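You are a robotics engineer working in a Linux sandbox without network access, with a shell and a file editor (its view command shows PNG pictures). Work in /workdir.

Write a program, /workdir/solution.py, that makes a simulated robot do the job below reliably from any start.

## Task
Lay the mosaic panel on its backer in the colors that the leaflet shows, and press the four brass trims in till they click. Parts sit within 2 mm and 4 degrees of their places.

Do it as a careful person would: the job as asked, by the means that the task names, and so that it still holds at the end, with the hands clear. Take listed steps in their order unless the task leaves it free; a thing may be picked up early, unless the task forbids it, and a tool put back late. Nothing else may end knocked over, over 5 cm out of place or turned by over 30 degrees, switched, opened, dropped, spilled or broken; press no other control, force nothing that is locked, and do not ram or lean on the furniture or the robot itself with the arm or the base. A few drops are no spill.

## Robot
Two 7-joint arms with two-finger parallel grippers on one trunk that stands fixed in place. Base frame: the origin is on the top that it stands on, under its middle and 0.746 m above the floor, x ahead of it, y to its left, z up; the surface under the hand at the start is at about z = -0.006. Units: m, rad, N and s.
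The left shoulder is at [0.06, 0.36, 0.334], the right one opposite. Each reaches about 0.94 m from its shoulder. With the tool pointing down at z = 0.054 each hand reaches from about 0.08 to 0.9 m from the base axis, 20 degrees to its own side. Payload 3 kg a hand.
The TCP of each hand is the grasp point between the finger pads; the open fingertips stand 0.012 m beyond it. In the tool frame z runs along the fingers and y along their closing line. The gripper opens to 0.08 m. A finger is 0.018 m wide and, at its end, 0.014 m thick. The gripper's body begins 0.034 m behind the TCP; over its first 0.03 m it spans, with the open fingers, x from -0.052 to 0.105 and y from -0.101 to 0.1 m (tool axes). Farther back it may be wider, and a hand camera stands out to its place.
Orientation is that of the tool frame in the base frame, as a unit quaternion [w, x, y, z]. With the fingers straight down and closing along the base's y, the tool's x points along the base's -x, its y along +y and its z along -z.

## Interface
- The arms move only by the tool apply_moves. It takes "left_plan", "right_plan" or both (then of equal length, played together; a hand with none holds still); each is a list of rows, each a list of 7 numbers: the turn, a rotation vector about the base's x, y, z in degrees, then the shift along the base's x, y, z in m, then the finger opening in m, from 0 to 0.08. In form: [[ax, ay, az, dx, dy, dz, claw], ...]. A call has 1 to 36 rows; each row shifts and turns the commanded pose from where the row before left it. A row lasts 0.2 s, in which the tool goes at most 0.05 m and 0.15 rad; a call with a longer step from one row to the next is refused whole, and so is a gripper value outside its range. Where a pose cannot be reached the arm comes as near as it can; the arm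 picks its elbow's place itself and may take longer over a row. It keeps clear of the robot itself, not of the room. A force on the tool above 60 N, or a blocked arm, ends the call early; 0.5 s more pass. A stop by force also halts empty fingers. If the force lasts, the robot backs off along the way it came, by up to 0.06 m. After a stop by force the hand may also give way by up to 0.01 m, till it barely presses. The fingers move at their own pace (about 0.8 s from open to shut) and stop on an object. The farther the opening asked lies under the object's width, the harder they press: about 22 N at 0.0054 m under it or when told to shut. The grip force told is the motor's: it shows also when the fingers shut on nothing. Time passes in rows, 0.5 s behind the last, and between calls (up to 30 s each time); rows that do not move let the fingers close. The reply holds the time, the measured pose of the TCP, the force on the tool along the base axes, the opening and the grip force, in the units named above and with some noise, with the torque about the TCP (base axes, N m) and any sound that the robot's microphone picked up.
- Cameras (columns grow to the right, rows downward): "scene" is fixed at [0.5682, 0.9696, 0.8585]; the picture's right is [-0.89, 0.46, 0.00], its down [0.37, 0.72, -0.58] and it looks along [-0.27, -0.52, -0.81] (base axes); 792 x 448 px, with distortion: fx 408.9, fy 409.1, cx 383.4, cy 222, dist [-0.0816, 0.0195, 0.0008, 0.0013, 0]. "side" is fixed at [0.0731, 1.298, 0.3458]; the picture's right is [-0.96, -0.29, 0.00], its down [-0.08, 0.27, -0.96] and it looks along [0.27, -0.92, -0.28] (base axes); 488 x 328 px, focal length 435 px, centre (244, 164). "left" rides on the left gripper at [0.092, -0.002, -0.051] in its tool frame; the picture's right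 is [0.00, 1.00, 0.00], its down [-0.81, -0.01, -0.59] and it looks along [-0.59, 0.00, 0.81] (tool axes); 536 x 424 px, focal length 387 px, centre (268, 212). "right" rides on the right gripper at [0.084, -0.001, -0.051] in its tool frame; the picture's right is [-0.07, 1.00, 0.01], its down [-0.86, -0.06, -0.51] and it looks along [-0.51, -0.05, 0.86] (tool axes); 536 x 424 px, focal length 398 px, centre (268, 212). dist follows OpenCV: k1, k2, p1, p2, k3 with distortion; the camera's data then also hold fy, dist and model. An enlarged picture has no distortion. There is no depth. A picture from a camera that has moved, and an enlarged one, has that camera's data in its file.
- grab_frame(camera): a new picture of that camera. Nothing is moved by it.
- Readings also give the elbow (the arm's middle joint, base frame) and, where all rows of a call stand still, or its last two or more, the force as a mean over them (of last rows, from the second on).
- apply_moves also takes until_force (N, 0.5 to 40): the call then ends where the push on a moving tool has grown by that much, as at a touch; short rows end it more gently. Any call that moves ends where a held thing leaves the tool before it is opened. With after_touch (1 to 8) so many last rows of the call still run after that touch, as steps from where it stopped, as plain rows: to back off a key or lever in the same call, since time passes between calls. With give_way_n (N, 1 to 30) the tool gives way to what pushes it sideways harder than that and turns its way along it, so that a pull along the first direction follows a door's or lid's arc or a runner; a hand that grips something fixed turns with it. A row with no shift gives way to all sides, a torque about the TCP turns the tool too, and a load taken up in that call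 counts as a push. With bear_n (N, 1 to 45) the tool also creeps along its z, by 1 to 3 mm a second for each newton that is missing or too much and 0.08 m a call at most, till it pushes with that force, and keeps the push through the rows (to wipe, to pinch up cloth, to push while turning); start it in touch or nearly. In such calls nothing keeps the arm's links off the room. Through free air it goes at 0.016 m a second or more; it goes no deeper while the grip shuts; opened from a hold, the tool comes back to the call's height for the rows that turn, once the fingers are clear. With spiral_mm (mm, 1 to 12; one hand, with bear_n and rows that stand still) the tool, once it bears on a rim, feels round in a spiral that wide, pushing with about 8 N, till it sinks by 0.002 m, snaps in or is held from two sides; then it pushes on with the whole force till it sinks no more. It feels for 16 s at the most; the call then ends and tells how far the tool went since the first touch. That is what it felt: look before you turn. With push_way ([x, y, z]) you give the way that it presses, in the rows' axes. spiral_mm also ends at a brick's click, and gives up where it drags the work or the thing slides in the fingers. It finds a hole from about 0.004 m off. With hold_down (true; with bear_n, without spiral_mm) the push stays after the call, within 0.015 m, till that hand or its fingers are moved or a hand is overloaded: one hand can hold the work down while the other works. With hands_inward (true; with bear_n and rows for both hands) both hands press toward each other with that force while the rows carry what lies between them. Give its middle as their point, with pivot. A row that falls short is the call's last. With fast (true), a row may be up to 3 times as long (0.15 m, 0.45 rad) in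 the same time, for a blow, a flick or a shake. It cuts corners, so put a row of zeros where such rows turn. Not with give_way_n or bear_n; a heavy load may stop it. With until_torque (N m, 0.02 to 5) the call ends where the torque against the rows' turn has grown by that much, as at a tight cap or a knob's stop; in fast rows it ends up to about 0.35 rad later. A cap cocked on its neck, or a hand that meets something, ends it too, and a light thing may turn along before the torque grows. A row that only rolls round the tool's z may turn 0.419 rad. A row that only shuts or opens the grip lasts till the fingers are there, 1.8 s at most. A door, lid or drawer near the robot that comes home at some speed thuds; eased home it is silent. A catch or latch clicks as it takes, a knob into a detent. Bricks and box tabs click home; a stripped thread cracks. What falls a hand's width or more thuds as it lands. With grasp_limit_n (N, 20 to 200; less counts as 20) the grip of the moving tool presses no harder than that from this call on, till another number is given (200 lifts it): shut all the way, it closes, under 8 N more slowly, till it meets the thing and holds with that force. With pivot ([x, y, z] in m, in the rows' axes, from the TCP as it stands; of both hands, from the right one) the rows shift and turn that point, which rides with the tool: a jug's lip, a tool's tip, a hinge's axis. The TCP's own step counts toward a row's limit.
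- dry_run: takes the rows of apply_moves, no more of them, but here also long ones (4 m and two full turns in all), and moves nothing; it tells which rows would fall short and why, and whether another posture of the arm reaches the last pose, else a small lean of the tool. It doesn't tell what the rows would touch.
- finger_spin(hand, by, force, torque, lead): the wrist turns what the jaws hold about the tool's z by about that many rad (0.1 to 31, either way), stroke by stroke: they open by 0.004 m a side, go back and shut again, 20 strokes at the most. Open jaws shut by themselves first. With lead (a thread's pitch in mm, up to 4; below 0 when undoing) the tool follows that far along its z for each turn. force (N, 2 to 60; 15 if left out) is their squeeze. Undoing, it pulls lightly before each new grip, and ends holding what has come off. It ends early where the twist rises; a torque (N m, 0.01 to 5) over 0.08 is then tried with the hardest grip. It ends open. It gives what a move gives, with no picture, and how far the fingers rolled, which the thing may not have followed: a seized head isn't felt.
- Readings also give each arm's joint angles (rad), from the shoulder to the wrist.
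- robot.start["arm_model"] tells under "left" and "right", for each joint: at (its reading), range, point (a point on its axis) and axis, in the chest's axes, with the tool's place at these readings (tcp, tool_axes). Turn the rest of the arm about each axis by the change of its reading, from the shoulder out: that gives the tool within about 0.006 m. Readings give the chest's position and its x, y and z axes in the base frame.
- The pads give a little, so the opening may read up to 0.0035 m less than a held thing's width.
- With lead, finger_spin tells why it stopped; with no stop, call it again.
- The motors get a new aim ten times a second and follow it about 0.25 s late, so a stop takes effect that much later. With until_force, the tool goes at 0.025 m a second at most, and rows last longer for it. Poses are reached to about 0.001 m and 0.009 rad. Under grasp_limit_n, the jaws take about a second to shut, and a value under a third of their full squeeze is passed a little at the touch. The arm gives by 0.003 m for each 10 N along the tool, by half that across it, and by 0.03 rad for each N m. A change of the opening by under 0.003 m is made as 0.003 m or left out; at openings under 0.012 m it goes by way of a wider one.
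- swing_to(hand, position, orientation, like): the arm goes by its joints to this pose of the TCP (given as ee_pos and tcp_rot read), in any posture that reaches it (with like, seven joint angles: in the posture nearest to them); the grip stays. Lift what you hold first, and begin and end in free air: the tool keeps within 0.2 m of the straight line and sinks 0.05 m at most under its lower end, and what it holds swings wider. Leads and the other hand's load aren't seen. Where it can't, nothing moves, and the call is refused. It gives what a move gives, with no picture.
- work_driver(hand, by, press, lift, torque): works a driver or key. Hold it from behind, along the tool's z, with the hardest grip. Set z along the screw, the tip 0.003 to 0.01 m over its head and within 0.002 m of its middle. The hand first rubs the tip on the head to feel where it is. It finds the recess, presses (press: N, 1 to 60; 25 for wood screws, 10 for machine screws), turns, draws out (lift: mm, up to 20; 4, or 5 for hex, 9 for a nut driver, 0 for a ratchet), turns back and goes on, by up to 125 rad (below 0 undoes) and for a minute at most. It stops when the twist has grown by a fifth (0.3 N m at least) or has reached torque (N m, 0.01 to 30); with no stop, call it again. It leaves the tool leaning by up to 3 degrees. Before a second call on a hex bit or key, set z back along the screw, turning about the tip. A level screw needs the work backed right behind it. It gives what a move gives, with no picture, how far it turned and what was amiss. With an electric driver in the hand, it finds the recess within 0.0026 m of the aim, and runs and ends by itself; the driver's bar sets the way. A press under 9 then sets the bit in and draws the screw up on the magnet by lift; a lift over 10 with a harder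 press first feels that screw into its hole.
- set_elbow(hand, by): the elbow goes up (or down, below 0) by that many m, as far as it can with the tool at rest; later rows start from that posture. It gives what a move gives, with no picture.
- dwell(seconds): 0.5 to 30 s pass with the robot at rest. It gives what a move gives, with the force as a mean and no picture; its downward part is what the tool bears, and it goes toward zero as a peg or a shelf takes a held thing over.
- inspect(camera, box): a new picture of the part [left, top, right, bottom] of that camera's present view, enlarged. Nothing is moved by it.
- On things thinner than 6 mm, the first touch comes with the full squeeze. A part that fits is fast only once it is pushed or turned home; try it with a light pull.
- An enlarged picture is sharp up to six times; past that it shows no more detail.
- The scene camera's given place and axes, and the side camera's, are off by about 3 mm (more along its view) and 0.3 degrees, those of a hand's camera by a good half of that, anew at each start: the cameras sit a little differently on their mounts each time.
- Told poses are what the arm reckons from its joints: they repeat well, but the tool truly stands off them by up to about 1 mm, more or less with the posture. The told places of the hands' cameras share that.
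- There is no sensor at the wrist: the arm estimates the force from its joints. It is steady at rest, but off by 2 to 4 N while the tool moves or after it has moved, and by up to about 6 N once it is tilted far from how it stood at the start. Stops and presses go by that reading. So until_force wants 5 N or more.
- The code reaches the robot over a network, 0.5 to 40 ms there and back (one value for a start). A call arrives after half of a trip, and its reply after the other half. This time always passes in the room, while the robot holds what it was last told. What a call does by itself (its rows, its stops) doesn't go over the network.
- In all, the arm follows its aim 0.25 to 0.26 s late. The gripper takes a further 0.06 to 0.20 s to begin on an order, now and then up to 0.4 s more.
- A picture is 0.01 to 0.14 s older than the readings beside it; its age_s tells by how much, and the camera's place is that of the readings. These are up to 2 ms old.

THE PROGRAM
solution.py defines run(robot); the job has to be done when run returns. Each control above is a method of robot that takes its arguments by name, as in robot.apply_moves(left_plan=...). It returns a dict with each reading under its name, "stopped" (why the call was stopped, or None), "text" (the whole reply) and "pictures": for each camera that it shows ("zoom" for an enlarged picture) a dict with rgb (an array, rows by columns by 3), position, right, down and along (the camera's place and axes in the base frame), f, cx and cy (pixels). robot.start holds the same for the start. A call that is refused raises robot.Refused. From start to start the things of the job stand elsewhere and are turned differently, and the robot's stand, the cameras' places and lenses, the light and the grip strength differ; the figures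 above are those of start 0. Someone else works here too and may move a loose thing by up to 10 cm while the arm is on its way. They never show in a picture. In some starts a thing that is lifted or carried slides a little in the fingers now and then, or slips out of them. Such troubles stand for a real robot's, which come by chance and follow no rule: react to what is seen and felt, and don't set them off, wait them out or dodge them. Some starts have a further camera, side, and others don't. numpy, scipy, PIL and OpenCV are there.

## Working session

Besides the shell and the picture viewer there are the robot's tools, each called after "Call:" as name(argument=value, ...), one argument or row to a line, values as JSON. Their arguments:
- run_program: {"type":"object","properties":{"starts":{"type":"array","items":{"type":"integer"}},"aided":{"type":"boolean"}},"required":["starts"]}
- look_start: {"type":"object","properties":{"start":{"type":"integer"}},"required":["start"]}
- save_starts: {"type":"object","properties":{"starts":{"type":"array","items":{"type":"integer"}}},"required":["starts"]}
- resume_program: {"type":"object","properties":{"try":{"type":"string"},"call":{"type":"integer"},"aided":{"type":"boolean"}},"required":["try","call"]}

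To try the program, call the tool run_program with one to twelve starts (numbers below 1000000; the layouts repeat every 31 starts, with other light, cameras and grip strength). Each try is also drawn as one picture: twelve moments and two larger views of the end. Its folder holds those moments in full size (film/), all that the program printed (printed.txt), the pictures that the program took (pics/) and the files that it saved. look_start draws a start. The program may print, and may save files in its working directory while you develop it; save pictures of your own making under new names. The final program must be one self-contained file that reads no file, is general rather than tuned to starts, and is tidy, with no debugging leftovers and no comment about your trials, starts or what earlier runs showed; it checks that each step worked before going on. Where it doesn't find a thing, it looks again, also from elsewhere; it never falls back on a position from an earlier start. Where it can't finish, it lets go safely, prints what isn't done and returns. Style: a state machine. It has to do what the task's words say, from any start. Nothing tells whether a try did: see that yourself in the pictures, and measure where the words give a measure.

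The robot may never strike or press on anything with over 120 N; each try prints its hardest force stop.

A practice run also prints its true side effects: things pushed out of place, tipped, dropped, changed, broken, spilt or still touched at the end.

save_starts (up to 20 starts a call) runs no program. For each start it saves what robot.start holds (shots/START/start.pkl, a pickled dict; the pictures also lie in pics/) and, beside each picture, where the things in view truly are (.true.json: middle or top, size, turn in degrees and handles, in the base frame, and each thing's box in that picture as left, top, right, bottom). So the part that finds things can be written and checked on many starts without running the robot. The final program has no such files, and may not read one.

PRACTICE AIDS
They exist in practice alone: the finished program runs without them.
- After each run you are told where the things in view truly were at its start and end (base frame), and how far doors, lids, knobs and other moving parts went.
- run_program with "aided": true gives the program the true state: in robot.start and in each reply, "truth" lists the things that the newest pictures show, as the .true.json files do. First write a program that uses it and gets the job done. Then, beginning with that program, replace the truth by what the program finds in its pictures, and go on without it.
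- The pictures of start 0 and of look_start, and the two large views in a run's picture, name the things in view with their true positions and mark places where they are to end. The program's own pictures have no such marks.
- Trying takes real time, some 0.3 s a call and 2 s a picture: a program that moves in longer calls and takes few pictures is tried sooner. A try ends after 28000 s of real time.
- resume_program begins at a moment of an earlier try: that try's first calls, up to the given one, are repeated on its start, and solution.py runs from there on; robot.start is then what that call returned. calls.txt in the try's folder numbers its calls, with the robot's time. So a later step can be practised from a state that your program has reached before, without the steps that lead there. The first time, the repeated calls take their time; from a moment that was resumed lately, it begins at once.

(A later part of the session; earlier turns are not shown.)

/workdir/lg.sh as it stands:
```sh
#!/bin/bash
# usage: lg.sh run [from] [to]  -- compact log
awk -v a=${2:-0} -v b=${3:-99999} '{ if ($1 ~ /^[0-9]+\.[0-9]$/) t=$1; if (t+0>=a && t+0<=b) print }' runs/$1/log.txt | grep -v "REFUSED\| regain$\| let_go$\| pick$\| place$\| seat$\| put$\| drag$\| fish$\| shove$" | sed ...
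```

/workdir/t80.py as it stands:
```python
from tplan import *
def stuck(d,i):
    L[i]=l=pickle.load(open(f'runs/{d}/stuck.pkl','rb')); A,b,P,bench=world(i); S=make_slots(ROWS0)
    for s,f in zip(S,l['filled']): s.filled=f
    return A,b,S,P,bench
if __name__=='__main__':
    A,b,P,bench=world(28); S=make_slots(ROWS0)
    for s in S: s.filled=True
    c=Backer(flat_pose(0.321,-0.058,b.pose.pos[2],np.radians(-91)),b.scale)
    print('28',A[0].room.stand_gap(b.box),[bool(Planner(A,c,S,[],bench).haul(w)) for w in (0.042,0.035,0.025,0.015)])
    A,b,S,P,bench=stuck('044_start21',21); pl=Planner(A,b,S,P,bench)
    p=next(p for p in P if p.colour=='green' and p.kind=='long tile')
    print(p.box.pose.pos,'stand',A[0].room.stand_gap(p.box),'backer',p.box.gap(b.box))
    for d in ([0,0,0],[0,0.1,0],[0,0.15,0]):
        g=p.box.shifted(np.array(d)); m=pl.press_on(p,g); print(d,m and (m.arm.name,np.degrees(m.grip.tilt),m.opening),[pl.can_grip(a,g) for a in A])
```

```bash
cd /workdir && cat src/h_job.py | sed -n 290,550p; cat t81.py
```

```text
        if floor > box.bottom + 3 * MM + FINGER_WIDE / 2 * np.sin(move.grip.tilt):
            raise Setback("something lies under the fingers")
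        box = box.shifted((floor - box.bottom) * UP) if move.slot else box
        depth = TILE_GRIP if part.kind in TILES else TRIM_GRIP
        arm.rise_to(box.top - depth if move.slot else floor + 2 * MM)
        self.lift(box)
        self.check_grip()
        return self.place if move.slot else self.put

    def fish(self):
        """Grip a stray part as deeply as the things round it allow, and lift it."""
        move, arm, box = self.move, self.move.arm, self.move.part.box
        arm.set_fingers(grip_span(box, move.grip) + 3 * PLAY)
        arm.aim((box.pose * move.grip).raised(HOVER), move.start)
        if arm.sink(arm.tip - HOVER - (5 if move.tips else 9) * MM):
            arm.rise_to(arm.tip + 0.7 * MM)
        self.lift(box)
        if not arm.holds:
            raise Setback(f"the {move.part.kind} was not caught")
        return self.hand_over if move.then else self.tip_over if move.tips else self.put

    def hand_over(self):
        """Pass the held trim to the other hand."""
        give, take = self.move, self.move.then
        giver, taker, box = give.arm, take.arm, take.part.box
        giver.aim(give.goal.pose * giver.load.pose.inverse(), give.end)
        self.check_grip()
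        taker.set_fingers(0.035)
        taker.travel(taker.posture(box.pose * take.grip * STAND_OFF, take.start))
        taker.advance(0.75 * box.size[2] - STAND_OFF.pos[2])
        taker.set_fingers(0)
        giver.release()
        giver.advance(-0.07)
        self.move, taker.load = take, Box(taker.pose.inverse() * box.pose, box.size)
        self.check_grip()
        return self.hand_over if take.then else self.put

    def tip_over(self):
        """Stand the held tile on its edge, lean it over and let it fall onto its face."""
        move, arm, goal = self.move, self.move.arm, self.move.goal
        arm.set_down(goal, move.end)
        arm.rise_to(arm.tip + 2 * MM)
        arm.roll(-TIPPING * goal.pose.rot[:, 0], goal.pose.to_world(goal.size * [0, 0.5, -0.5]))
        arm.release()
        arm.advance(-0.07)
        self.suspect = [goal.pose.pos]
        return self.search

    def lift(self, box):
        arm = self.move.arm
        arm.set_fingers(0)
        arm.load = Box(Pose(arm.pose.to_local(box.pose.pos) * [1, 0, 1], self.move.grip.rot.T), box.size)
        self.parts.remove(self.move.part)
        arm.rise(arm.passing_height + 6 * MM - box.bottom)

    def check_grip(self):
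        if not -4 * MM < self.move.arm.width - grip_span(self.move.goal, self.move.grip) < 1.5 * MM:
            raise Setback(f"the {self.move.part.kind} is not held as it should be")

    def put(self):
        """Set the held part down at its new place on the table."""
        move = self.move
        move.arm.set_down(move.goal, move.end)
        move.arm.release()
        move.arm.rise(0.05)
        if move.part.stray:
            self.suspect = [move.goal.pose.pos]
            return self.search
        self.parts.append(replace(move.part, box=move.goal))
        return self.choose

    def drag(self):
        """Slide a part or the backer over the mat under the fingertips."""
        move, part = self.move, self.move.part
        planned, goal = (part or self.backer).box.pose.pos, move.goal.pose.pos
        box = self.track(move.start)
        if np.linalg.norm(box.pose.pos - planned) > 4 * MM:
            return self.choose
        self.slide(box, min(30, 8 + 4 * self.setbacks) if part else 8)
        if part:
            part.box = move.goal
        else:
            self.backer = Backer(self.backer.pose.shifted(goal - box.pose.pos), self.backer.scale)
            self.slid += (goal - box.pose.pos) @ box.pose.rot[:, 1]
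        for pushed in self.planner().blockers(part, [move.goal]):
            self.parts.remove(pushed)
            self.surveyed = False
        move.arm.set_fingers(FULL_OPEN)
        after = self.track(move.end).pose.pos
        self.slid += 0 if part else (after - goal) @ box.pose.rot[:, 1]
        if np.linalg.norm(after - box.pose.pos) < 4 * MM:
            raise Setback("it would not slide")
        return self.choose

    def shove(self):
        """Slide a stray part into its seat, or else to where it may be easier to grip."""
        move = self.move
        self.parts.remove(move.part)
        self.slide(move.part.box.levelled(), 6)
        if move.slot:
            return self.seat if move.slot.kind in TILES else self.latch
        self.suspect = [move.goal.pose.pos]
        return self.regain

    def slide(self, box, force):
        """Bear on a thing and take it to the goal; slowly where a rib or a trim may be met."""
        move, arm = self.move, self.move.arm
        way = (move.goal.pose.pos - box.pose.pos) * [1, 1, 0]
        speed = 0.035 if move.part and not move.part.stray else 0.013
        arm.set_fingers(move.opening)
        arm.aim((Pose(box.pose.pos, move.goal.pose.rot) * move.grip).raised(HOVER), move.start)
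        arm.touch(box.top - 8 * MM)
        jammed = arm.play(arm.rows() * 3 + arm.rows(way, speed), bear_n=force)
        arm.rise(0.012 if move.slot else 0.05)
        if jammed:
            raise Setback("it would not slide")

    def track(self, near):
        """The box of the thing that is being moved, as it is seen now."""
        if self.move.part:
            self.track_part(self.move.part, self.move.arm, near)
        else:
            self.track_backer(self.move.arm)
        return (self.move.part or self.backer).box

    def place(self):
        """Bring the held part over its slot, line it up by sight and let it down."""
        move, arm, slot = self.move, self.move.arm, self.move.slot
        arm.bring(move.goal, move.end)
        view = arm.snap()
        self.check_grip()
        held, held_score = fit_held(view, Box(arm.pose * arm.load.pose, arm.load.size))
        if held_score < 0.4:
            raise Setback(f"the {slot.kind} has shifted in the fingers")
        backer, score = locate_backer(view, self.backer, self.slots, [held.grown(MM)])
        if score < 0.7 - 0.03 * min(self.setbacks, 4):
            raise Setback("the backer is not where it was")
        self.backer = Backer(flat_pose(*backer.pose.pos[:2], self.room.table, backer.pose.yaw), backer.scale)
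        seat = self.backer.seat(slot)
        level = arm.tip - (held.bottom - seat.bottom)
        arm.aim(tool_pose(arm.pose.pos + (seat.pose.pos - held.pose.pos) * [1, 1, 0],
                          arm.pose.yaw + wrap(seat.pose.yaw - arm.pose.yaw, np.pi)), arm.joints)
        lack = arm.touch(level - 7 * MM) - level
        self.check_grip()
        if lack > (6.5 * MM if slot.kind in TILES else 3 * MM):
            raise Setback(f"the {slot.kind} does not go down into its place")
        if slot.kind in TILES:
            arm.rise_to(arm.tip + 1.2 * MM)
        arm.release()
        return self.seat if slot.kind in TILES else self.latch

    def seat(self):
        """Wipe over the tile, which pushes a raised edge in, and feel whether it lies flush."""
        arm, slot = self.move.arm, self.move.slot
        top = self.backer.seat(slot).top
        arm.rise_to(max(arm.tip, top + 1.3 * MM))
        arm.set_fingers(0)
        if arm.holds:
            raise Setback(f"the {slot} stands proud")
        arm.rise(4 * MM)
        if arm.touch(top - 4 * MM) > top + 1.5 * MM:
            raise Setback(f"the {slot} does not lie flush")
        return self.done_with(slot)

    def latch(self):
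        """Press on the trim, ever harder, till it has clicked. One that lies flush and stays silent is upside down."""
        arm, slot = self.move.arm, self.move.slot
        seat = self.backer.seat(slot)
        arm.rise(seat.top + 7 * MM - arm.tip)
        arm.set_fingers(0)
        arm.touch(seat.top - 3.5 * MM)
        latched = sum(other.filled and other.kind not in TILES for other in self.slots)
        for force in (14, 28, 40, 47, 52, 53):
            arm.press(force)
            flush = arm.tip < seat.top + 1.8 * MM
            if flush and arm.clicks + arm.other.clicks > latched:
                return self.done_with(slot)
        if flush:
            self.parts.append(Part(slot.kind, seat, slot.colour, stray=True, upside_down=True))
        raise Setback(f"the {slot} has not clicked")

    def done_with(self, slot):
        slot.filled = True
        self.setbacks = self.moves = 0
        self.rescued.clear()
        self.move.arm.rise(0.045)
        return self.choose

    # States: ending

    def inspect(self):
        """Compare the finished panel with the leaflet from three sides; a slot that looks wrong is taken up again."""
        self.track_backer()
        views = [(view, self.grey(view)) for view in self.circle(self.backer.box.pose.pos, 0.34)]
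        for slot in self.slots:
            if slot.kind in TILES:
                colours = [(top_colour(view, self.backer.seat(slot)), grey) for view, grey in views]
                slot.filled = any(seen is not None and is_colour(seen / grey, slot.colour) for seen, grey in colours)
        self.inspected = True
        self.suspect = [self.backer.seat(slot).pose.pos for slot in self.open_slots()]
        return self.search if self.suspect else self.finish

    def let_go(self):
        """After a setback: put down what is held and lift the hands."""
        for arm in self.arms:
            if arm.load and arm.holds:
                self.unload(arm)
            with suppress(Setback, self.robot.Refused):
                arm.release()
                arm.rise(max(0.0, self.room.table + 0.07 - arm.tip))
        move, self.move, self.surveyed = self.move, None, False
        if move and move.part in self.parts:
            self.parts.remove(move.part)
            self.suspect = [move.part.box.pose.pos]
        elif move:
            self.suspect = [move.arm.pose.pos]
        if self.setbacks >= MOST_SETBACKS:
            return self.finish
        return self.regain if self.bench else self.find

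    def unload(self, arm):
        """Bring a held part down on a free spot or, if none can be reached, on whatever lies under it."""
        for goal, like in itertools.islice(self.planner().resting_places(arm), 0, 60, 15):
            with suppress(Setback, self.robot.Refused):
                arm.rise(max(0.0, arm.passing_height + 0.02 - arm.tip))
                if arm.holds:
                    arm.set_down(goal, like)
                return
        with suppress(Setback, self.robot.Refused):
            arm.roll(np.cross(UP, arm.pose.rot[:, 2]), arm.pose.pos)
            arm.sink(self.room.table)

    def regain(self):
        """See whether the backer is still in its place."""
        try:
            self.track_backer()
        except Setback:
            self.setbacks += 1
            return self.find if self.setbacks < MOST_SETBACKS else self.finish
        return self.search

    def finish(self):
        for arm in self.arms:
            with suppress(Setback, self.robot.Refused):
                arm.park()
        if not self.slots:
            print("Not done: the whole panel")
        elif self.open_slots() or not self.inspected:
            print("Not done:", ", ".join(map(str, self.open_slots())) or "the last check")
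        else:
            print("The mosaic is laid and all four trims have clicked.")


def run(robot):
    Job(robot).run()
from tplan import *
A,b,P,bench=world(29); a=A[0]
for e in pickle.load(open('runs/044_start29/sw.pkl','rb')):
    if 560<e['t']<576:
        print('%.1f'%e['t'],e['hand'],np.round(e['position'],3),np.round(e['like'],2),'q1' in e and e['q1'].round(2), 'q1' in e and (a.clearance(e['q1'])/MM).round(0),(a.clearance(e['like'])/MM).round(0),'blocked' in e.get('text',''))
```

```bash
cd /workdir && cat src/c_motion.py
```

```text
# The camera mast between the arms, as balls (x, y, z, radius): foot, bracket, pole.
MAST_BALLS = np.array([[0, 0, 0.03, 0.056], [-0.07, 0, 0.1, 0.05]]
                      + [[x, y, 0.103, 0.018] for x in (0.03, 0.06) for y in (-0.012, 0.012)]
                      + [[-0.1 * z, 0, z, 0.022] for z in np.arange(0.13, 0.9, 0.05)])
STAND_TOP, STAND_SLOPE, STAND_RECESS = 0.31, 0.45, 0.032    # outline that covers a leaflet stand, front or back
NEIGHBOURS_TOP = 0.19                                       # covers the things of the jobs on either side
PASSING_HEIGHT = 0.038                                      # over the table: clears the finished panel
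HOVER = 21 * MM                                             # the hand pauses this far over its work
PLAY = 3 * MM                                               # between an open finger and the part
GIVE = 0.33 * MM                                            # of the arm, for each newton
PARKED = np.array([-1.3, -0.2, 0.0, 2.0, 0.0, 1.34, -1.3])


class Setback(Exception):
    """A step did not work out; the state machine looks again and tries anew."""


class OutOfReach(Setback):
    """An arm cannot go where it was meant to."""


class ForceStop(Setback):
    """The robot has ended a move because of the force on the tool."""


def shortest_way(nodes, passable):
    """The postures on the quickest way from the first node to the second, or None."""
    cost = np.abs(nodes[:, None] - nodes).max(2) + 0.6
    verdict = cache(lambda a, b: passable(nodes[a], nodes[b]))
    while True:
        distance, before = dijkstra(cost, indices=0, return_predecessors=True)
        if np.isinf(distance[1]):
            return None
        way = [1]
        while way[0] != 0:
            way.insert(0, int(before[way[0]]))
        blocked = next((leg for leg in itertools.pairwise(way) if not verdict(*leg)), None)
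        if blocked is None:
            return nodes[way[1:]]
        cost[blocked] = np.inf


class Room:
    """What the arms must keep clear of: the table, the stands behind the work, other jobs, the robot."""

    def __init__(self):
        self.table = 0.0                          # its height
        self.foot_y, self.foot_x = np.array([-1.0, 1.0]), np.array([0.4, 0.4])
        self.ends = (0.0, 0.0)                    # of this job's place along the table; beyond them the arms stay high

    def along(self, points):
        """How far along the table points lie."""
        way = np.array([self.foot_x[-1] - self.foot_x[0], self.foot_y[-1] - self.foot_y[0], 0])
        return points @ way / np.linalg.norm(way)

    def inside(self, points):
        """How far points lie from the nearer end of this job's place (below 0: beyond it)."""
        along = self.along(points)
        return np.minimum(along - self.ends[0], self.ends[1] - along)

    def foot(self, y):
        """How far ahead the stands begin."""
        return np.interp(y, self.foot_y, self.foot_x)

    def stand_gap(self, box):
        """How far before the stands a box lies."""
        x, y, _ = box.corners().T
        return float((self.foot(y) - x).min())

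    def clearance(self, model, q, load, other, other_q):
        """Room to spare for each posture in q, with a load in the hand and the other arm in posture other_q."""
        centres, radii = model.balls(q, load)
        x, y, z = centres[..., 0], centres[..., 1], centres[..., 2] - self.table
        ahead = self.foot(y) + np.minimum(STAND_SLOPE * z, STAND_RECESS) - x
        spare = (np.minimum.reduce([np.maximum(ahead, z - STAND_TOP), np.where(radii > 0, z - 0.022, np.inf),
                                    np.maximum(self.inside(centres), z - NEIGHBOURS_TOP)]) - radii).min(1)
        other_centres, other_radii = other.balls(other_q, None)
        fixed = np.vstack([np.c_[other_centres[0], other_radii], MAST_BALLS])
        feet = np.vstack([model.foot_balls(), other.foot_balls()])
        for balls, first, margin in ((fixed, 0, 0.012), (feet, 11, 0)):
            mine = centres[:, first:]
            squared = (mine ** 2).sum(2)[..., None] - 2 * mine @ balls[:, :3].T + (balls[:, :3] ** 2).sum(1)
            gaps = np.sqrt(np.abs(squared)) - radii[first:, None] - balls[:, 3]
            spare = np.minimum(spare, gaps.min((1, 2)) - margin)
        gaps = np.linalg.norm(centres[:, 17:, None] - centres[:, None, :6], axis=3) - radii[17:, None] - radii[:6]
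        return np.minimum(spare, gaps.min((1, 2)) - 0.012)


class Arm:
    """Moves one arm and keeps its newest readings."""

    def __init__(self, robot, name, room):
        start = robot.start
        chest = Pose(np.array(start["chest position"]), np.array(start["chest axes"]).T)
        self.robot, self.name, self.room = robot, name, room
        self.model = ArmModel(start["arm_model"][name], chest)
        self.other = None
        self.reply = start
        self.opening = FULL_OPEN
        self.load = None                              # the held part as a box in the tool frame
        self.camera = self.pose.inverse() * camera_pose(start["pictures"][name])
        self.mount = Pose(np.zeros(3), np.eye(3))     # the camera's true pose in its told one
        self.clicks = 0                               # heard while this arm moved
        self.barred = np.zeros((0, 7))                # postures that the arm could not get to

    @property
    def pose(self):
        w, x, y, z = self.reply[self.name + "_tcp_rot"]
        return Pose(np.array(self.reply[self.name + "_ee_pos"]), Rotation.from_quat([x, y, z, w]).as_matrix())

    @property
    def joints(self):
        return np.array(self.reply[self.name + "_joint angles"])

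    @property
    def width(self):
        return self.reply[self.name + "_gripper_width"]

    @property
    def holds(self):
        """Whether the fingers have shut on something."""
        return self.opening == 0 and self.width > 4 * MM

    @property
    def tip(self):
        """The height of the fingertips."""
        return float(self.pose.to_world(TIP * UP)[2])

    @property
    def passing_height(self):
        """How high the hand and its load are carried: a long load higher, as it may come to hang askew."""
        return self.room.table + PASSING_HEIGHT + (0.1 * self.load.size[0] if self.load else 0)

    def clearance(self, q, other_q=PARKED):
        return self.room.clearance(self.model, q, self.load, self.other.model, other_q)

    def postures(self, poses, margin=0.0):
        """The postures at the last of some nearby poses from which all are reached, and their strain."""
        q = self.model.postures(poses[0])
        strain = np.zeros(len(q))
        for pose in poses:
            if len(q):
                q, reached = self.model.solve(pose.pos, pose.rot, q)
                barred = (np.abs(q[:, None] - self.barred).max(2) < 0.12).any(1)
                free = reached & ~barred & (self.clearance(q) > margin)
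                q, strain = q[free], np.maximum(strain, self.model.strain(q))[free]
        return q, strain

    def vantage(self, point, distance, yaw, lean):
        """The postures that turn the camera on a point, and their strain."""
        tool = tool_pose(point, yaw, lean)
        return self.postures([tool.shifted(point - (tool * self.camera).to_world([0, -0.12 * distance, distance]))])

    def snap(self):
        self.play(self.rows())
        picture = self.robot.grab_frame(camera=self.name)["pictures"][self.name]
        return View(picture, self.mount, [box.grown(3 * MM) for box in finger_boxes(self.pose, self.width)])

    def take(self, reply):
        self.reply = reply
        if any(word in str(reply.get("heard")) for word in ("click", "snap")):
            self.clicks, self.load = self.clicks + 1, None          # what has clicked must not be lifted again
        if "passed its limit" in str(reply["stopped"]):
            raise ForceStop("the hand was stopped by force")
        return reply["stopped"]

    # Straight moves

    def play(self, rows, **options):
        rows = [[float(v) for v in row] for row in rows]
        for first in range(0, len(rows), 36):
            if self.take(self.robot.apply_moves(**{self.name + "_plan": rows[first:first + 36]}, **options)):
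                break
        return self.reply["stopped"]

    def rows(self, shift=(0, 0, 0), speed=0.15):
        count = max(1, int(np.ceil(np.linalg.norm(shift) / (0.2 * speed))))
        return [[0, 0, 0, *np.divide(shift, count), self.opening]] * count

    def rise(self, by):
        self.play(self.rows(by * UP))

    def advance(self, by):
        """Move along the fingers."""
        self.play(self.rows(by * self.pose.rot[:, 2], speed=0.05))

    def roll(self, vector, point):
        """Turn the hand slowly by a rotation vector about a point."""
        self.play([[*np.degrees(vector) / 12, 0, 0, 0, self.opening]] * 12, pivot=(point - self.pose.pos).tolist())

    def rise_to(self, tip):
        """Bring the fingertips to a height; after a touch the arm is sprung, so it may take a second step."""
        for _ in range(3):
            if abs(tip - self.tip) > 0.55 * MM:
                self.rise(tip - self.tip)

    def sink(self, lowest, speed=0.01):
        """Feel down with the fingertips to a height; tells whether the hand met something on the way."""
        return bool(self.play(self.rows((lowest - self.tip) * UP, speed), until_force=6))

    def touch(self, lowest):
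        """Feel down till the hand meets something; gives the height of the fingertips there."""
        try:
            met = self.sink(lowest)
        except ForceStop:
            self.rise(4 * MM)
            met = self.sink(lowest, speed=0.005)
        if not met:
            raise Setback("the fingers felt nothing under them")
        return self.tip

    def press(self, force):
        """From a touch on, press down with about that force."""
        felt = np.linalg.norm(self.reply[self.name + "_ft_force"])
        self.play(self.rows((felt - force) * GIVE * UP, speed=0.01))

    def set_fingers(self, opening):
        if opening != self.opening:
            self.opening = float(min(opening, FULL_OPEN))
            self.play(self.rows())

    # Moves by the joints

    def passable(self, start, goal):
        """Whether the direct swing between two postures is free and passes over all that lies on the table."""
        q = np.linspace(start, goal, 3 + int(np.abs(goal - start).max() / 0.05))
        _, _, pos, rot = self.model.forward(q)
        low_points = np.vstack([FINGER_TIPS, self.load.corners()]) if self.load else FINGER_TIPS
        lowest = pos[:, 2] + (rot[:, 2] @ low_points.T).min(1)
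        from_ends = np.linalg.norm(pos[:, None] - pos[[0, -1]], axis=2) + 0.05 * np.linalg.norm(
            rot[:, None, :, 0] - rot[[0, -1], :, 0], axis=2)
        floor = np.minimum(self.passing_height, (lowest[[0, -1]] - 3 * MM + 0.3 * from_ends).min(1))
        if np.any(lowest < floor) or rot[:, 2, 2].max() > -0.6:
            return False
        spare = self.clearance(q, self.other.joints)
        return bool(np.all(spare > min(0, spare[0] - MM, spare[-1] - MM) + np.minimum(0.06 * from_ends.min(1), 0.012)))

    def steps_from(self, q, toward, chance):
        """Random postures not far from those in q, with the hand about upright; an empty hand tends upward."""
        along, twist, follow, stray = chance.uniform(0, 1, (4, len(q), 1))
        seeds = q + 0.6 * along * (toward - q) + twist * chance.normal(0, 0.4, q.shape)
        pos, (_, _, ahead, rot) = self.model.forward(q)[2], self.model.forward(seeds)
        pos += follow * (ahead - pos) + 0.12 * stray * chance.normal(0 if self.load else UP, 1, pos.shape)
        pos[:, 2] = np.maximum(pos[:, 2], self.passing_height + 0.035)
        upright = np.array([tool_pose(UP, Pose(UP, facing).yaw).rot for facing in rot])
        return self.model.solve(pos, upright, seeds, rounds=6, margin=0.06)[0]

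    def detours(self, goal):
        """Sets of postures by way of which goal is reached: random trees grow from both ends till they meet."""
        trees, chance = [[[self.joints]], [[goal]]], np.random.default_rng(len(self.barred))
        for _ in range(120):
            trees.sort(key=len)
            ends, far_ends = (np.array([branch[-1] for branch in tree]) for tree in trees)
            roots = chance.integers(len(ends), size=20)
            steps = self.steps_from(ends[roots], chance.choice(far_ends, 20), chance)
            for root, q, spare in zip(roots, steps, self.clearance(steps, self.other.joints)):
                if spare > 0.01 and self.passable(ends[root], q):
                    trees[0].append(trees[0][root] + [q])
                    far = np.linalg.norm(far_ends - q, axis=1).argmin()
                    if self.passable(q, far_ends[far]):
                        yield trees[0][-1][1:] + trees[1][far][1:]

    def way_to(self, goal):
        """Postures that lead to goal by free swings, or None."""
        if self.passable(self.joints, goal):
            return [goal]
        stops = [q for detour in itertools.islice(self.detours(goal), 6) for q in detour]
        return shortest_way(np.array([self.joints, goal, *stops]), self.passable)

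    def swing(self, goal, splits=3):
        """Swing straight in the joints, in legs short enough for swing_to. Tells whether the arm got there."""
        start, pose = self.joints, self.model.pose_at(goal)
        pos = self.model.forward(np.linspace(start, goal, 9))[2]
        if np.linalg.norm(pos - np.linspace(pos[0], pos[-1], 9), axis=1).max() < 0.12:
            x, y, z, w = Rotation.from_matrix(pose.rot).as_quat().tolist()
            with suppress(self.robot.Refused):
                if self.take(self.robot.swing_to(hand=self.name, position=pose.pos.tolist(),
                                                 orientation=[w, x, y, z], like=goal.tolist())):
                    raise Setback(self.reply["stopped"])
                return True
        return splits > 0 and self.swing((start + goal) / 2, splits - 1) and self.swing(goal, splits - 1)

    def travel(self, goal):
        if goal is None:
            raise OutOfReach("the hand has no room there")
        way = self.way_to(goal)
        if way is None or not all(map(self.swing, way)):
            self.barred = np.vstack([self.barred, goal])
            raise OutOfReach("there is no free way for the arm")

    def park(self):
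        if np.abs(self.joints - PARKED).max() > 0.2:
            self.travel(PARKED)

    def go(self, goal):
        """Travel with the other arm out of the way."""
        self.other.park()
        self.travel(goal)

    def posture(self, pose, like):
        """A free posture at a pose that is like the given one, or None."""
        for seeds in (like, like + np.random.default_rng(0).normal(0, 0.25, (24, 7))):
            q, reached = self.model.solve(pose.pos, pose.rot, seeds, margin=0.01)
            q = q[reached & (self.clearance(q) > -3 * MM)]
            if len(q):
                return q[np.abs(q - like).max(1).argmin()]
        return None

    def aim(self, pose, like):
        self.go(self.posture(pose, like))

    def bring(self, goal, like):
        """Bring the load to hover over a goal, if possible from straight above."""
        tool = goal.pose * self.load.pose.inverse()
        with suppress(OutOfReach):
            self.aim(tool.raised(self.passing_height + 6 * MM - goal.bottom), like)
        self.aim(tool.raised(HOVER), like)

    def set_down(self, goal, like):
        """Bring the load down on the table; one that has turned in the fingers is pressed level there."""
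        self.bring(goal, like)
        expected = self.tip - HOVER
        if self.holds and self.touch(expected - 8 * MM) > expected + 6 * MM:
            self.play(self.rows() * 10, bear_n=14)
        if not self.holds or self.tip > expected + 12 * MM:
            raise Setback("the part did not come down on the table")

    def release(self):
        self.load = None
        self.set_fingers(self.width + 2 * PLAY + MM)
```

```bash
cd /workdir && cat dbg.py && cat dev.py | head -80 && time python t80.py; ./lg.sh 044_start21 | tail -60 | cut -c1-200
```

```text
# ---- development hook ----
import pickle, time as _time
np.set_printoptions(precision=4, suppress=True, linewidth=200)
_REC, _JOB, _SW, _SAY, _N, _TRUTH = [], [], [], [], [0], [None]
_STOP = 25
_DROP = 0.0
_LIMIT = 4000
def _t():
    return max(a.reply["time_s"] for a in _JOB[0].arms)
_F = open("log.txt", "w", buffering=1)
_print = print
def print(*a):
    _print(*a, file=_F)
    if not str(a[0])[0].isdigit() and not str(a[0]).startswith(" "): _SAY.append(("%.0f " % _t() + " ".join(map(str, a)))[:60])
def _log(*a):
    print("   ", *a)
def _wrap(owner, name, after):
    f = owner[name] if isinstance(owner, dict) else getattr(owner, name)
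    def g(*a, **k):
        r = f(*a, **k); after(r, *a, **k); return r
    g.__name__ = name
    if isinstance(owner, dict): owner[name] = g
    else: setattr(owner, name, g)
def _pp(p): return (p.pos.copy(), p.rot.copy())
def _bx(b): return (*_pp(b.pose), b.size.copy())
def _snap(v, arm):
    j = _JOB[0]
    v.n = len(_REC)
    _REC.append(dict(state=_JOB[1], hand=arm.name, rgb=v.rgb.astype(np.uint8), told=_pp(v.told), pose=_pp(v.pose), f=v.focal, c=v.centre,
                     blockers=[_bx(b) for b in v.blockers], tool=_pp(arm.pose), load=arm.load and _bx(arm.load), t=_t(),
                     backer=j.backer and (*_pp(j.backer.pose), j.backer.scale), filled=[s.filled for s in j.slots],
                     slot=j.move and j.move.slot and j.slots.index(j.move.slot), part=j.move and j.move.part and _bx(j.move.part.box),
                     mat_tint=j.mat_tint, truth=_TRUTH[0], asks=[]))
_wrap(Arm, "snap", _snap)
def _take(r, arm, reply):
    if reply.get("heard") or (r and "as much as was asked" not in str(r)): _log("heard", reply.get("heard"), "| stopped", str(r)[:70])
_tk = Arm.take
def _take2(arm, reply):
    _take(reply["stopped"], arm, reply); return _tk(arm, reply)
Arm.take = _take2
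_wrap(Arm, "press", lambda r, arm, f: _log("press", f, "%.1f" % ((arm.tip - _JOB[0].backer.seat(_JOB[0].move.slot).top) / MM), arm.reply[arm.name + "_ft_force"]))
_wrap(Arm, "touch", lambda r, arm, low: _log("touch %.1f over table, %.1f over lowest" % ((r - arm.room.table) / MM, (r - low) / MM)))
def _fb(r, view, backer, *a):
    _log("#%d backer %.2f d" % (view.n, r[1]), ((r[0].pose.pos - backer.pose.pos) / MM).round(1), "%.2f deg" % np.degrees(wrap(r[0].pose.yaw - backer.pose.yaw)))
_wrap(globals(), "follow_backer", _fb)
_wrap(globals(), "locate_backer", _fb)
def _fx(r, view, box, *a):
    _log("#%d box %.2f d" % (view.n, r[1]), (box.pose.to_local(r[0].pose.pos) / MM).round(1), np.degrees(turn_vector(box.pose.rot.T @ r[0].pose.rot)).round(1))
_wrap(globals(), "fit_box", lambda r, views, *a: _JOB[1] in ("pick", "drag") and _fx(r, views[0], *a))
_wrap(globals(), "fit_held", _fx)
def _fs(r, views, greys, size, colour, middle, radius, seats, possible):
    j = _JOB[0]; solids = [j.backer.box.shifted(-RIB_HIGH * UP), *j.backer.laid(j.slots), *(part.box for part in j.parts)]
    _REC[-1]["asks"].append(dict(views=[v.n for v in views], greys=greys, size=size, colour=colour, middle=middle, radius=radius, solids=[_bx(b) for b in solids]))
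    b = r[0]
    _log("#%d stray" % views[-1].n, colour, "%.0f %.2f" % (size[0] / MM, r[1]), b and ((b.pose.pos - middle[2] * UP).round(3), "yaw %.0f tilt %.0f h %.0f" % (np.degrees(b.pose.yaw), np.degrees(b.pose.tilt), b.size[2] / MM)))
    for t in _TRUTH[0] or []:
        if colour in t["name"] and abs(max(t["size"]) - size[0]) < 0.008 and np.linalg.norm(t["centre"] - middle) < 0.15: _log("  true", (t["centre"] - middle[2] * UP).round(3), t["yaw"], t["tilt"])
_wrap(globals(), "find_stray", _fs)
_wrap(Job, "check_grip", lambda r, j: _JOB[1] == "pick" and _log("width %.1f" % ((j.move.arm.width - grip_span(j.move.goal, j.move.grip)) / MM)))
def _lift(r, j, box):
    a = j.move.arm
    if "trim" in j.move.part.kind: _log("lifted along %.3f width %.1f" % (j.move.grip.pos[0], a.width / MM), "F", np.round(a.reply[a.name + "_ft_force"], 1), "T", np.round(a.reply[a.name + "_torque"], 2))
_wrap(Job, "lift", _lift)
def _state(name):
    f = getattr(Job, name)
    def g(j):
        _JOB[:] = [j, name]
        print("%6.1f %s" % (_t(), name)) if name not in ("choose", "search") else None
        t = _time.process_time()
        if name == "let_go":
            _N[0] += 1
            if _N[0] >= _STOP or _t() > _LIMIT: j.setbacks = 99
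        try: r = f(j)
        except Setback:
            if name == "choose": _dump(j, "stuck.pkl")
            raise
        if name == "choose" and j.move:
            m = j.move; box = m.part.box if m.part else j.backer.box
            print("%6.1f CHOOSE" % _t(), m.arm.name, r.__name__, m.slot, m.part and m.part.kind, box.pose.pos[:2].round(3), (m.goal.pose.pos - box.pose.pos)[:2].round(3),
                  "lean %.0f cost %.1f cpu %.1f" % (np.degrees(m.grip.tilt), m.cost, _time.process_time() - t))
        if name == "gauge":
            _log("backer", j.backer.pose.pos, "%.2f deg scale %.4f" % (np.degrees(j.backer.pose.yaw), j.backer.scale), [(a.mount.pos / MM).round(1) for a in j.arms])
        if name == "survey":
            _log("parts %d of %d, cpu %.1f" % (len(j.parts), len(j.open_slots()), _time.process_time() - t))
            if len(j.open_slots()) == 19 and not hasattr(j, "_lay"):
                j._lay = 1; _dump(j, "lay.pkl")
        return r
    g.__name__ = name
    setattr(Job, name, g)
def _dump(j, name):
    pickle.dump(dict(foot=(j.room.foot_y, j.room.foot_x), backer=(*j.backer.pose.pos, j.backer.pose.yaw, j.backer.scale), filled=[s.filled for s in j.slots], ends=j.room.ends, bench=j.bench.pose.pos,
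                     parts=[(p.kind, p.colour, *p.box.pose.pos, p.box.pose.yaw) for p in j.parts]), open(name, "wb"))
for _n in "clear find scout gauge survey search regain choose pick fish put drag shove tip_over hand_over place seat latch inspect let_go finish".split():
    if hasattr(Job, _n): _state(_n)
class _Robot:
    def __init__(s, r): s._r = r; s.rng = np.random.default_rng(int(r.start["pictures"]["scene"]["rgb"].sum())); s.load = None; s.n = 0
    def __getattr__(s, n): return getattr(s._r, n)
    def grab_frame(s, **k):
        r = s._r.grab_frame(**k); _TRUTH[0] = r.get("truth"); return r
    def swing_to(s, **k):
        j = _JOB[0]; arm = j.arms[HANDS.index(k["hand"])]; q0 = arm.joints
        drop = False
        if _DROP and arm.load and arm.load is not s.load and _JOB[1] in ("place", "put") and not j.move.part.stray and j.setbacks == 0 and np.linalg.norm((j.move.goal.pose.pos - k["position"])[:2]) < 0.03:
            s.load = arm.load
            if drop := s.rng.uniform() < _DROP:
                q = k["like"] + (q0 - k["like"]) * s.rng.uniform(0.1, 0.85) ** 2; p = arm.model.pose_at(q); x, y, z, w = Rotation.from_matrix(p.rot).as_quat().tolist()
                k.update(position=p.pos.tolist(), orientation=[w, x, y, z], like=q.tolist())
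        e = dict(t=_t(), q0=q0, other=arm.other.joints, **k); _SW.append(e)
        try:
            r = s._r.swing_to(**k)
        except s._r.Refused as x:
            e["refused"] = str(x); _log("REFUSED", k["hand"], np.round(k["position"], 3), np.round(k["like"], 2), str(x)[:100]); raise
        e["q1"] = np.array(r[k["hand"] + "_joint angles"]); e["text"] = r["text"]
        if drop:
            s._r.apply_moves(**{k["hand"] + "_plan": [[0, 0, 0, 0, 0, 0, min(0.08, arm.width + 0.004)]]})
            r = dict(s._r.apply_moves(**{k["hand"] + "_plan": [[0, 0, 0, 0, 0, 0, 0]]})); r["stopped"] = "injected drop"
        return r
def run(robot):
    try:
        Job(_Robot(robot)).run()
    finally:
        for e in _REC: e["rgb"] = cv2.imencode(".png", e["rgb"])[1]
        pickle.dump(_REC, open("rec.pkl", "wb")); pickle.dump(_SW, open("sw.pkl", "wb"))
        _print(len(_SAY), "; ".join(_SAY[-3:]))
import glob,pickle,sys,time
exec(''.join(open(f).read() for f in sorted(glob.glob('/workdir/src/*.py'))))
np.set_printoptions(precision=4,suppress=True,linewidth=200)
I=Pose(np.zeros(3),np.eye(3))
def rpose(r,h):
    w,x,y,z=r[h+'_tcp_rot']; return Pose(np.array(r[h+'_ee_pos']),Rotation.from_quat([x,y,z,w]).as_matrix())
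def load(d):
    D=pickle.load(open(d+'/data.pkl','rb')); V=[]
    for e in D['data']:
        h=e['hand']; t=rpose(e['reply'],h)
        v=View(e['pic'],I,[b.grown(0.003) for b in finger_boxes(t,e['reply'][h+'_gripper_width'])]); v.tag=e['tag']; v.hand=h; v.tool=t; V.append(v)
    return V,D['truth']
def draw(view,found=(),boxes=(),k=1):
    im=cv2.resize(view.rgb[:,:,::-1].astype(np.uint8),None,fx=k,fy=k,interpolation=cv2.INTER_CUBIC)
    for s in found:
        if s.view is view:
            for p,w in zip(s.pixels,s.weights): cv2.circle(im,tuple(np.round((p*k-.5)*16).astype(int).tolist()),20,(0,int(255*w),int(255*(1-w))),-1,cv2.LINE_AA,4)
    for b in boxes:
        c=view.project(b.corners())*k-.5
        if np.abs(c).max()>5000: continue
        for i,j in itertools.combinations(range(8),2):
            if np.count_nonzero(CORNERS[i]+CORNERS[j])==2: cv2.line(im,tuple(np.round(c[i]*16).astype(int).tolist()),tuple(np.round(c[j]*16).astype(int).tolist()),(255,0,255),1,cv2.LINE_AA,4)
    return im
def mont(ims,cols,name='m1.png'):
    h=max(i.shape[0] for i in ims); w=max(i.shape[1] for i in ims)
    ims=[cv2.copyMakeBorder(i,0,h-i.shape[0],0,w-i.shape[1],0) for i in ims]
    while len(ims)%cols: ims.append(ims[0]*0)
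    cv2.imwrite('/workdir/'+name,np.vstack([np.hstack(ims[i:i+cols]) for i in range(0,len(ims),cols)]))
RUNS=sorted(glob.glob('/workdir/runs/00[78]*'))
K={'s':'short tile','m':'medium tile','l':'long tile'}; C={'wh':'white','bl':'black','br':'brown','gr':'green'}
_w='lwh sbl mbr mgr lbr swh sbr mwh lbl lgr mbl sbr mbr sgr lwh'.split()
ROWS0=[[(K[w[0]],C[w[1:]]) for w in _w[3*i:3*i+3]] for i in range(5)]
def loadcal(d):
    V,T=load(d); C=pickle.load(open('/workdir/cal.pkl','rb'))
    for v in V:
        if (d,v.hand) in C: v.pose=v.told*Pose(*C[d,v.hand][:2])
    c=C[d,'left']
    return V,T,Backer(Pose(*c[2:4]),c[4])
class Stub:
    def __init__(s,i): s.start=pickle.load(open(f'/workdir/shots/{i}/start.pkl','rb'))
def arms(i,foot=0.5):
    room=Room(); room.foot_x[:]=foot; r=Stub(i); A=[Arm(r,h,room) for h in HANDS]; A[0].other,A[1].other=A[1],A[0]; return A
def rawrec(d): return pickle.load(open(f'/workdir/runs/{d}/rec.pkl','rb'))
bx=lambda b: b and Box(Pose(b[0],b[1]),b[2])
def recs(d,only=None):
    R=rawrec(d) if isinstance(d,str) else d; V=[]
    bx=lambda b: b and Box(Pose(b[0],b[1]),b[2])
    for n in only or range(len(R)):
        e=R[n]
        r=e['told'][1]
        v=View(dict(rgb=cv2.imdecode(e['rgb'],1),position=e['told'][0],right=r[:,0],down=r[:,1],along=r[:,2],f=e['f'],cx=e['c'][0],cy=e['c'][1]),I,[bx(b) for b in e['blockers']])
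        v.pose=Pose(*e['pose']); v.n=n; v.state=e['state']; v.hand=e['hand']; v.tool=Pose(*e['tool']); v.load=bx(e['load']); v.t=e['t']; v.part=bx(e['part'])
        v.backer=e['backer'] and Backer(Pose(*e['backer'][:2]),e['backer'][2]); v.slots=make_slots(ROWS0); v.truth=e['truth']; v.mat_tint=e['mat_tint']
        for s,f in zip(v.slots,e['filled']): s.filled=f
        v.slot=None if e['slot'] is None else v.slots[e['slot']]
        V.append(v)
    return V
28 0.0089797603729031 [True, True, True, True]
[ 0.4414  0.4344 -0.0027] stand 0.02275617193200402 backer 0.005202589336053512
[0, 0, 0] ('left', np.float64(0.0), 0.0) [False, False]
[0, 0.1, 0] ('left', np.float64(0.0), 0.0) [False, False]
[0, 0.15, 0] ('left', np.float64(18.000000000000007), 0.0) [False, False]
 #68 box 0.95 d [ 0.1 -0.1 0. ] [-0. 0. 1.3]
 touch -0.4 over table, 5.6 over lowest
 width -1.3
 heard None | stopped stopped (left hand): the held thing left the tool; the commanded pose 
place: stopped (left hand): the held thing left the tool; the commanded pose is now the measured one
 #69 backer 0.91 d [0.1 0.3 0. ] 0.01 deg
 #72 stray green 98 0.96 ([0.41 , 0.496, 0.004]), 'yaw 176 tilt 1 h 10')
 true [0.41 0.494 0.005] 176.0 0
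 717.5 survey
 parts 7 of 8, cpu 12.6
 #88 stray green 98 0.95 ([0.409, 0.496, 0.004]), 'yaw 176 tilt 0 h 10')
 true [0.41 0.494 0.005] 176.0 0
 784.4 CHOOSE left drag None long tile [0.409 0.496] [-0.016 0.019] lean 0 cost 0.3 cpu 0.2
 #89 box 0.96 d [-0.2 0.2 -0. ] [-0. -0. 1.1]
 touch 9.5 over table, 7.5 over lowest
 #90 box 0.95 d [ 0.9 0.5 -0. ] [-0. -0. 1.2]
 811.1 CHOOSE left pick green long tile of step 5 long tile [0.394 0.514] [-0.087 -0.11 ] lean 0 cost 3.2 cpu 0.1
 #91 box 0.94 d [ 0.1 0.2 -0. ] [-0. -0. 1.2]
 touch -0.4 over table, 5.6 over lowest
 width -1.3
 heard None | stopped stopped (left hand): the held thing left the tool; the commanded pose 
place: stopped (left hand): the held thing left the tool; the commanded pose is now the measured one
 #92 backer 0.90 d [-0. -0.2 0. ] -0.02 deg
 #95 stray green 98 0.96 ([0.441, 0.433, 0.004]), 'yaw 89 tilt 1 h 10')
 true [0.441 0.432 0.005] 89.0 0
 847.9 survey
 parts 8 of 8, cpu 15.4
 #109 backer 0.90 d [-0.3 0. 0. ] 0.02 deg
 906.0 survey
 parts 8 of 8, cpu 7.3
 #116 backer 0.90 d [ 0.4 -0.3 0. ] -0.01 deg
 933.8 survey
 parts 8 of 8, cpu 7.5
 #123 backer 0.90 d [0.1 0.2 0. ] 0.01 deg
 963.1 survey
 parts 8 of 8, cpu 16.2
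 #137 backer 0.91 d [-0.2 0.1 0. ] -0.01 deg
1014.0 survey
 parts 8 of 8, cpu 7.5
 #144 backer 0.90 d [-0.2 -0.3 0. ] -0.02 deg
1042.3 survey
 parts 8 of 8, cpu 7.6
 #151 backer 0.90 d [0.2 0.1 0. ] 0.02 deg
1072.7 survey
 parts 8 of 8, cpu 7.9
 #158 backer 0.91 d [0. 0. 0.] 0.01 deg
1101.3 survey
 parts 7 of 8, cpu 16.8
 #174 stray brass 259 0.81 ([0.224, 0.371, 0.007]), 'yaw 90 tilt 5 h 16')
 #175 backer 0.91 d [-0.3 0.1 0. ] -0.01 deg
1186.8 survey
 parts 8 of 8, cpu 17.3
 #189 backer 0.90 d [ 0.2 -0.2 0. ] -0.00 deg
1239.9 survey
 parts 8 of 8, cpu 7.9
 #196 backer 0.90 d [-0. 0.2 0. ] -0.00 deg
1268.7 survey
 parts 8 of 8, cpu 8.3
1295.5 finish
Not done: green long tile of step 5, brown medium tile of step 6, green short tile of step 6, white long tile of step 6, brass sho
real	0m1.725s
user	0m1.814s
sys	0m0.089s
```

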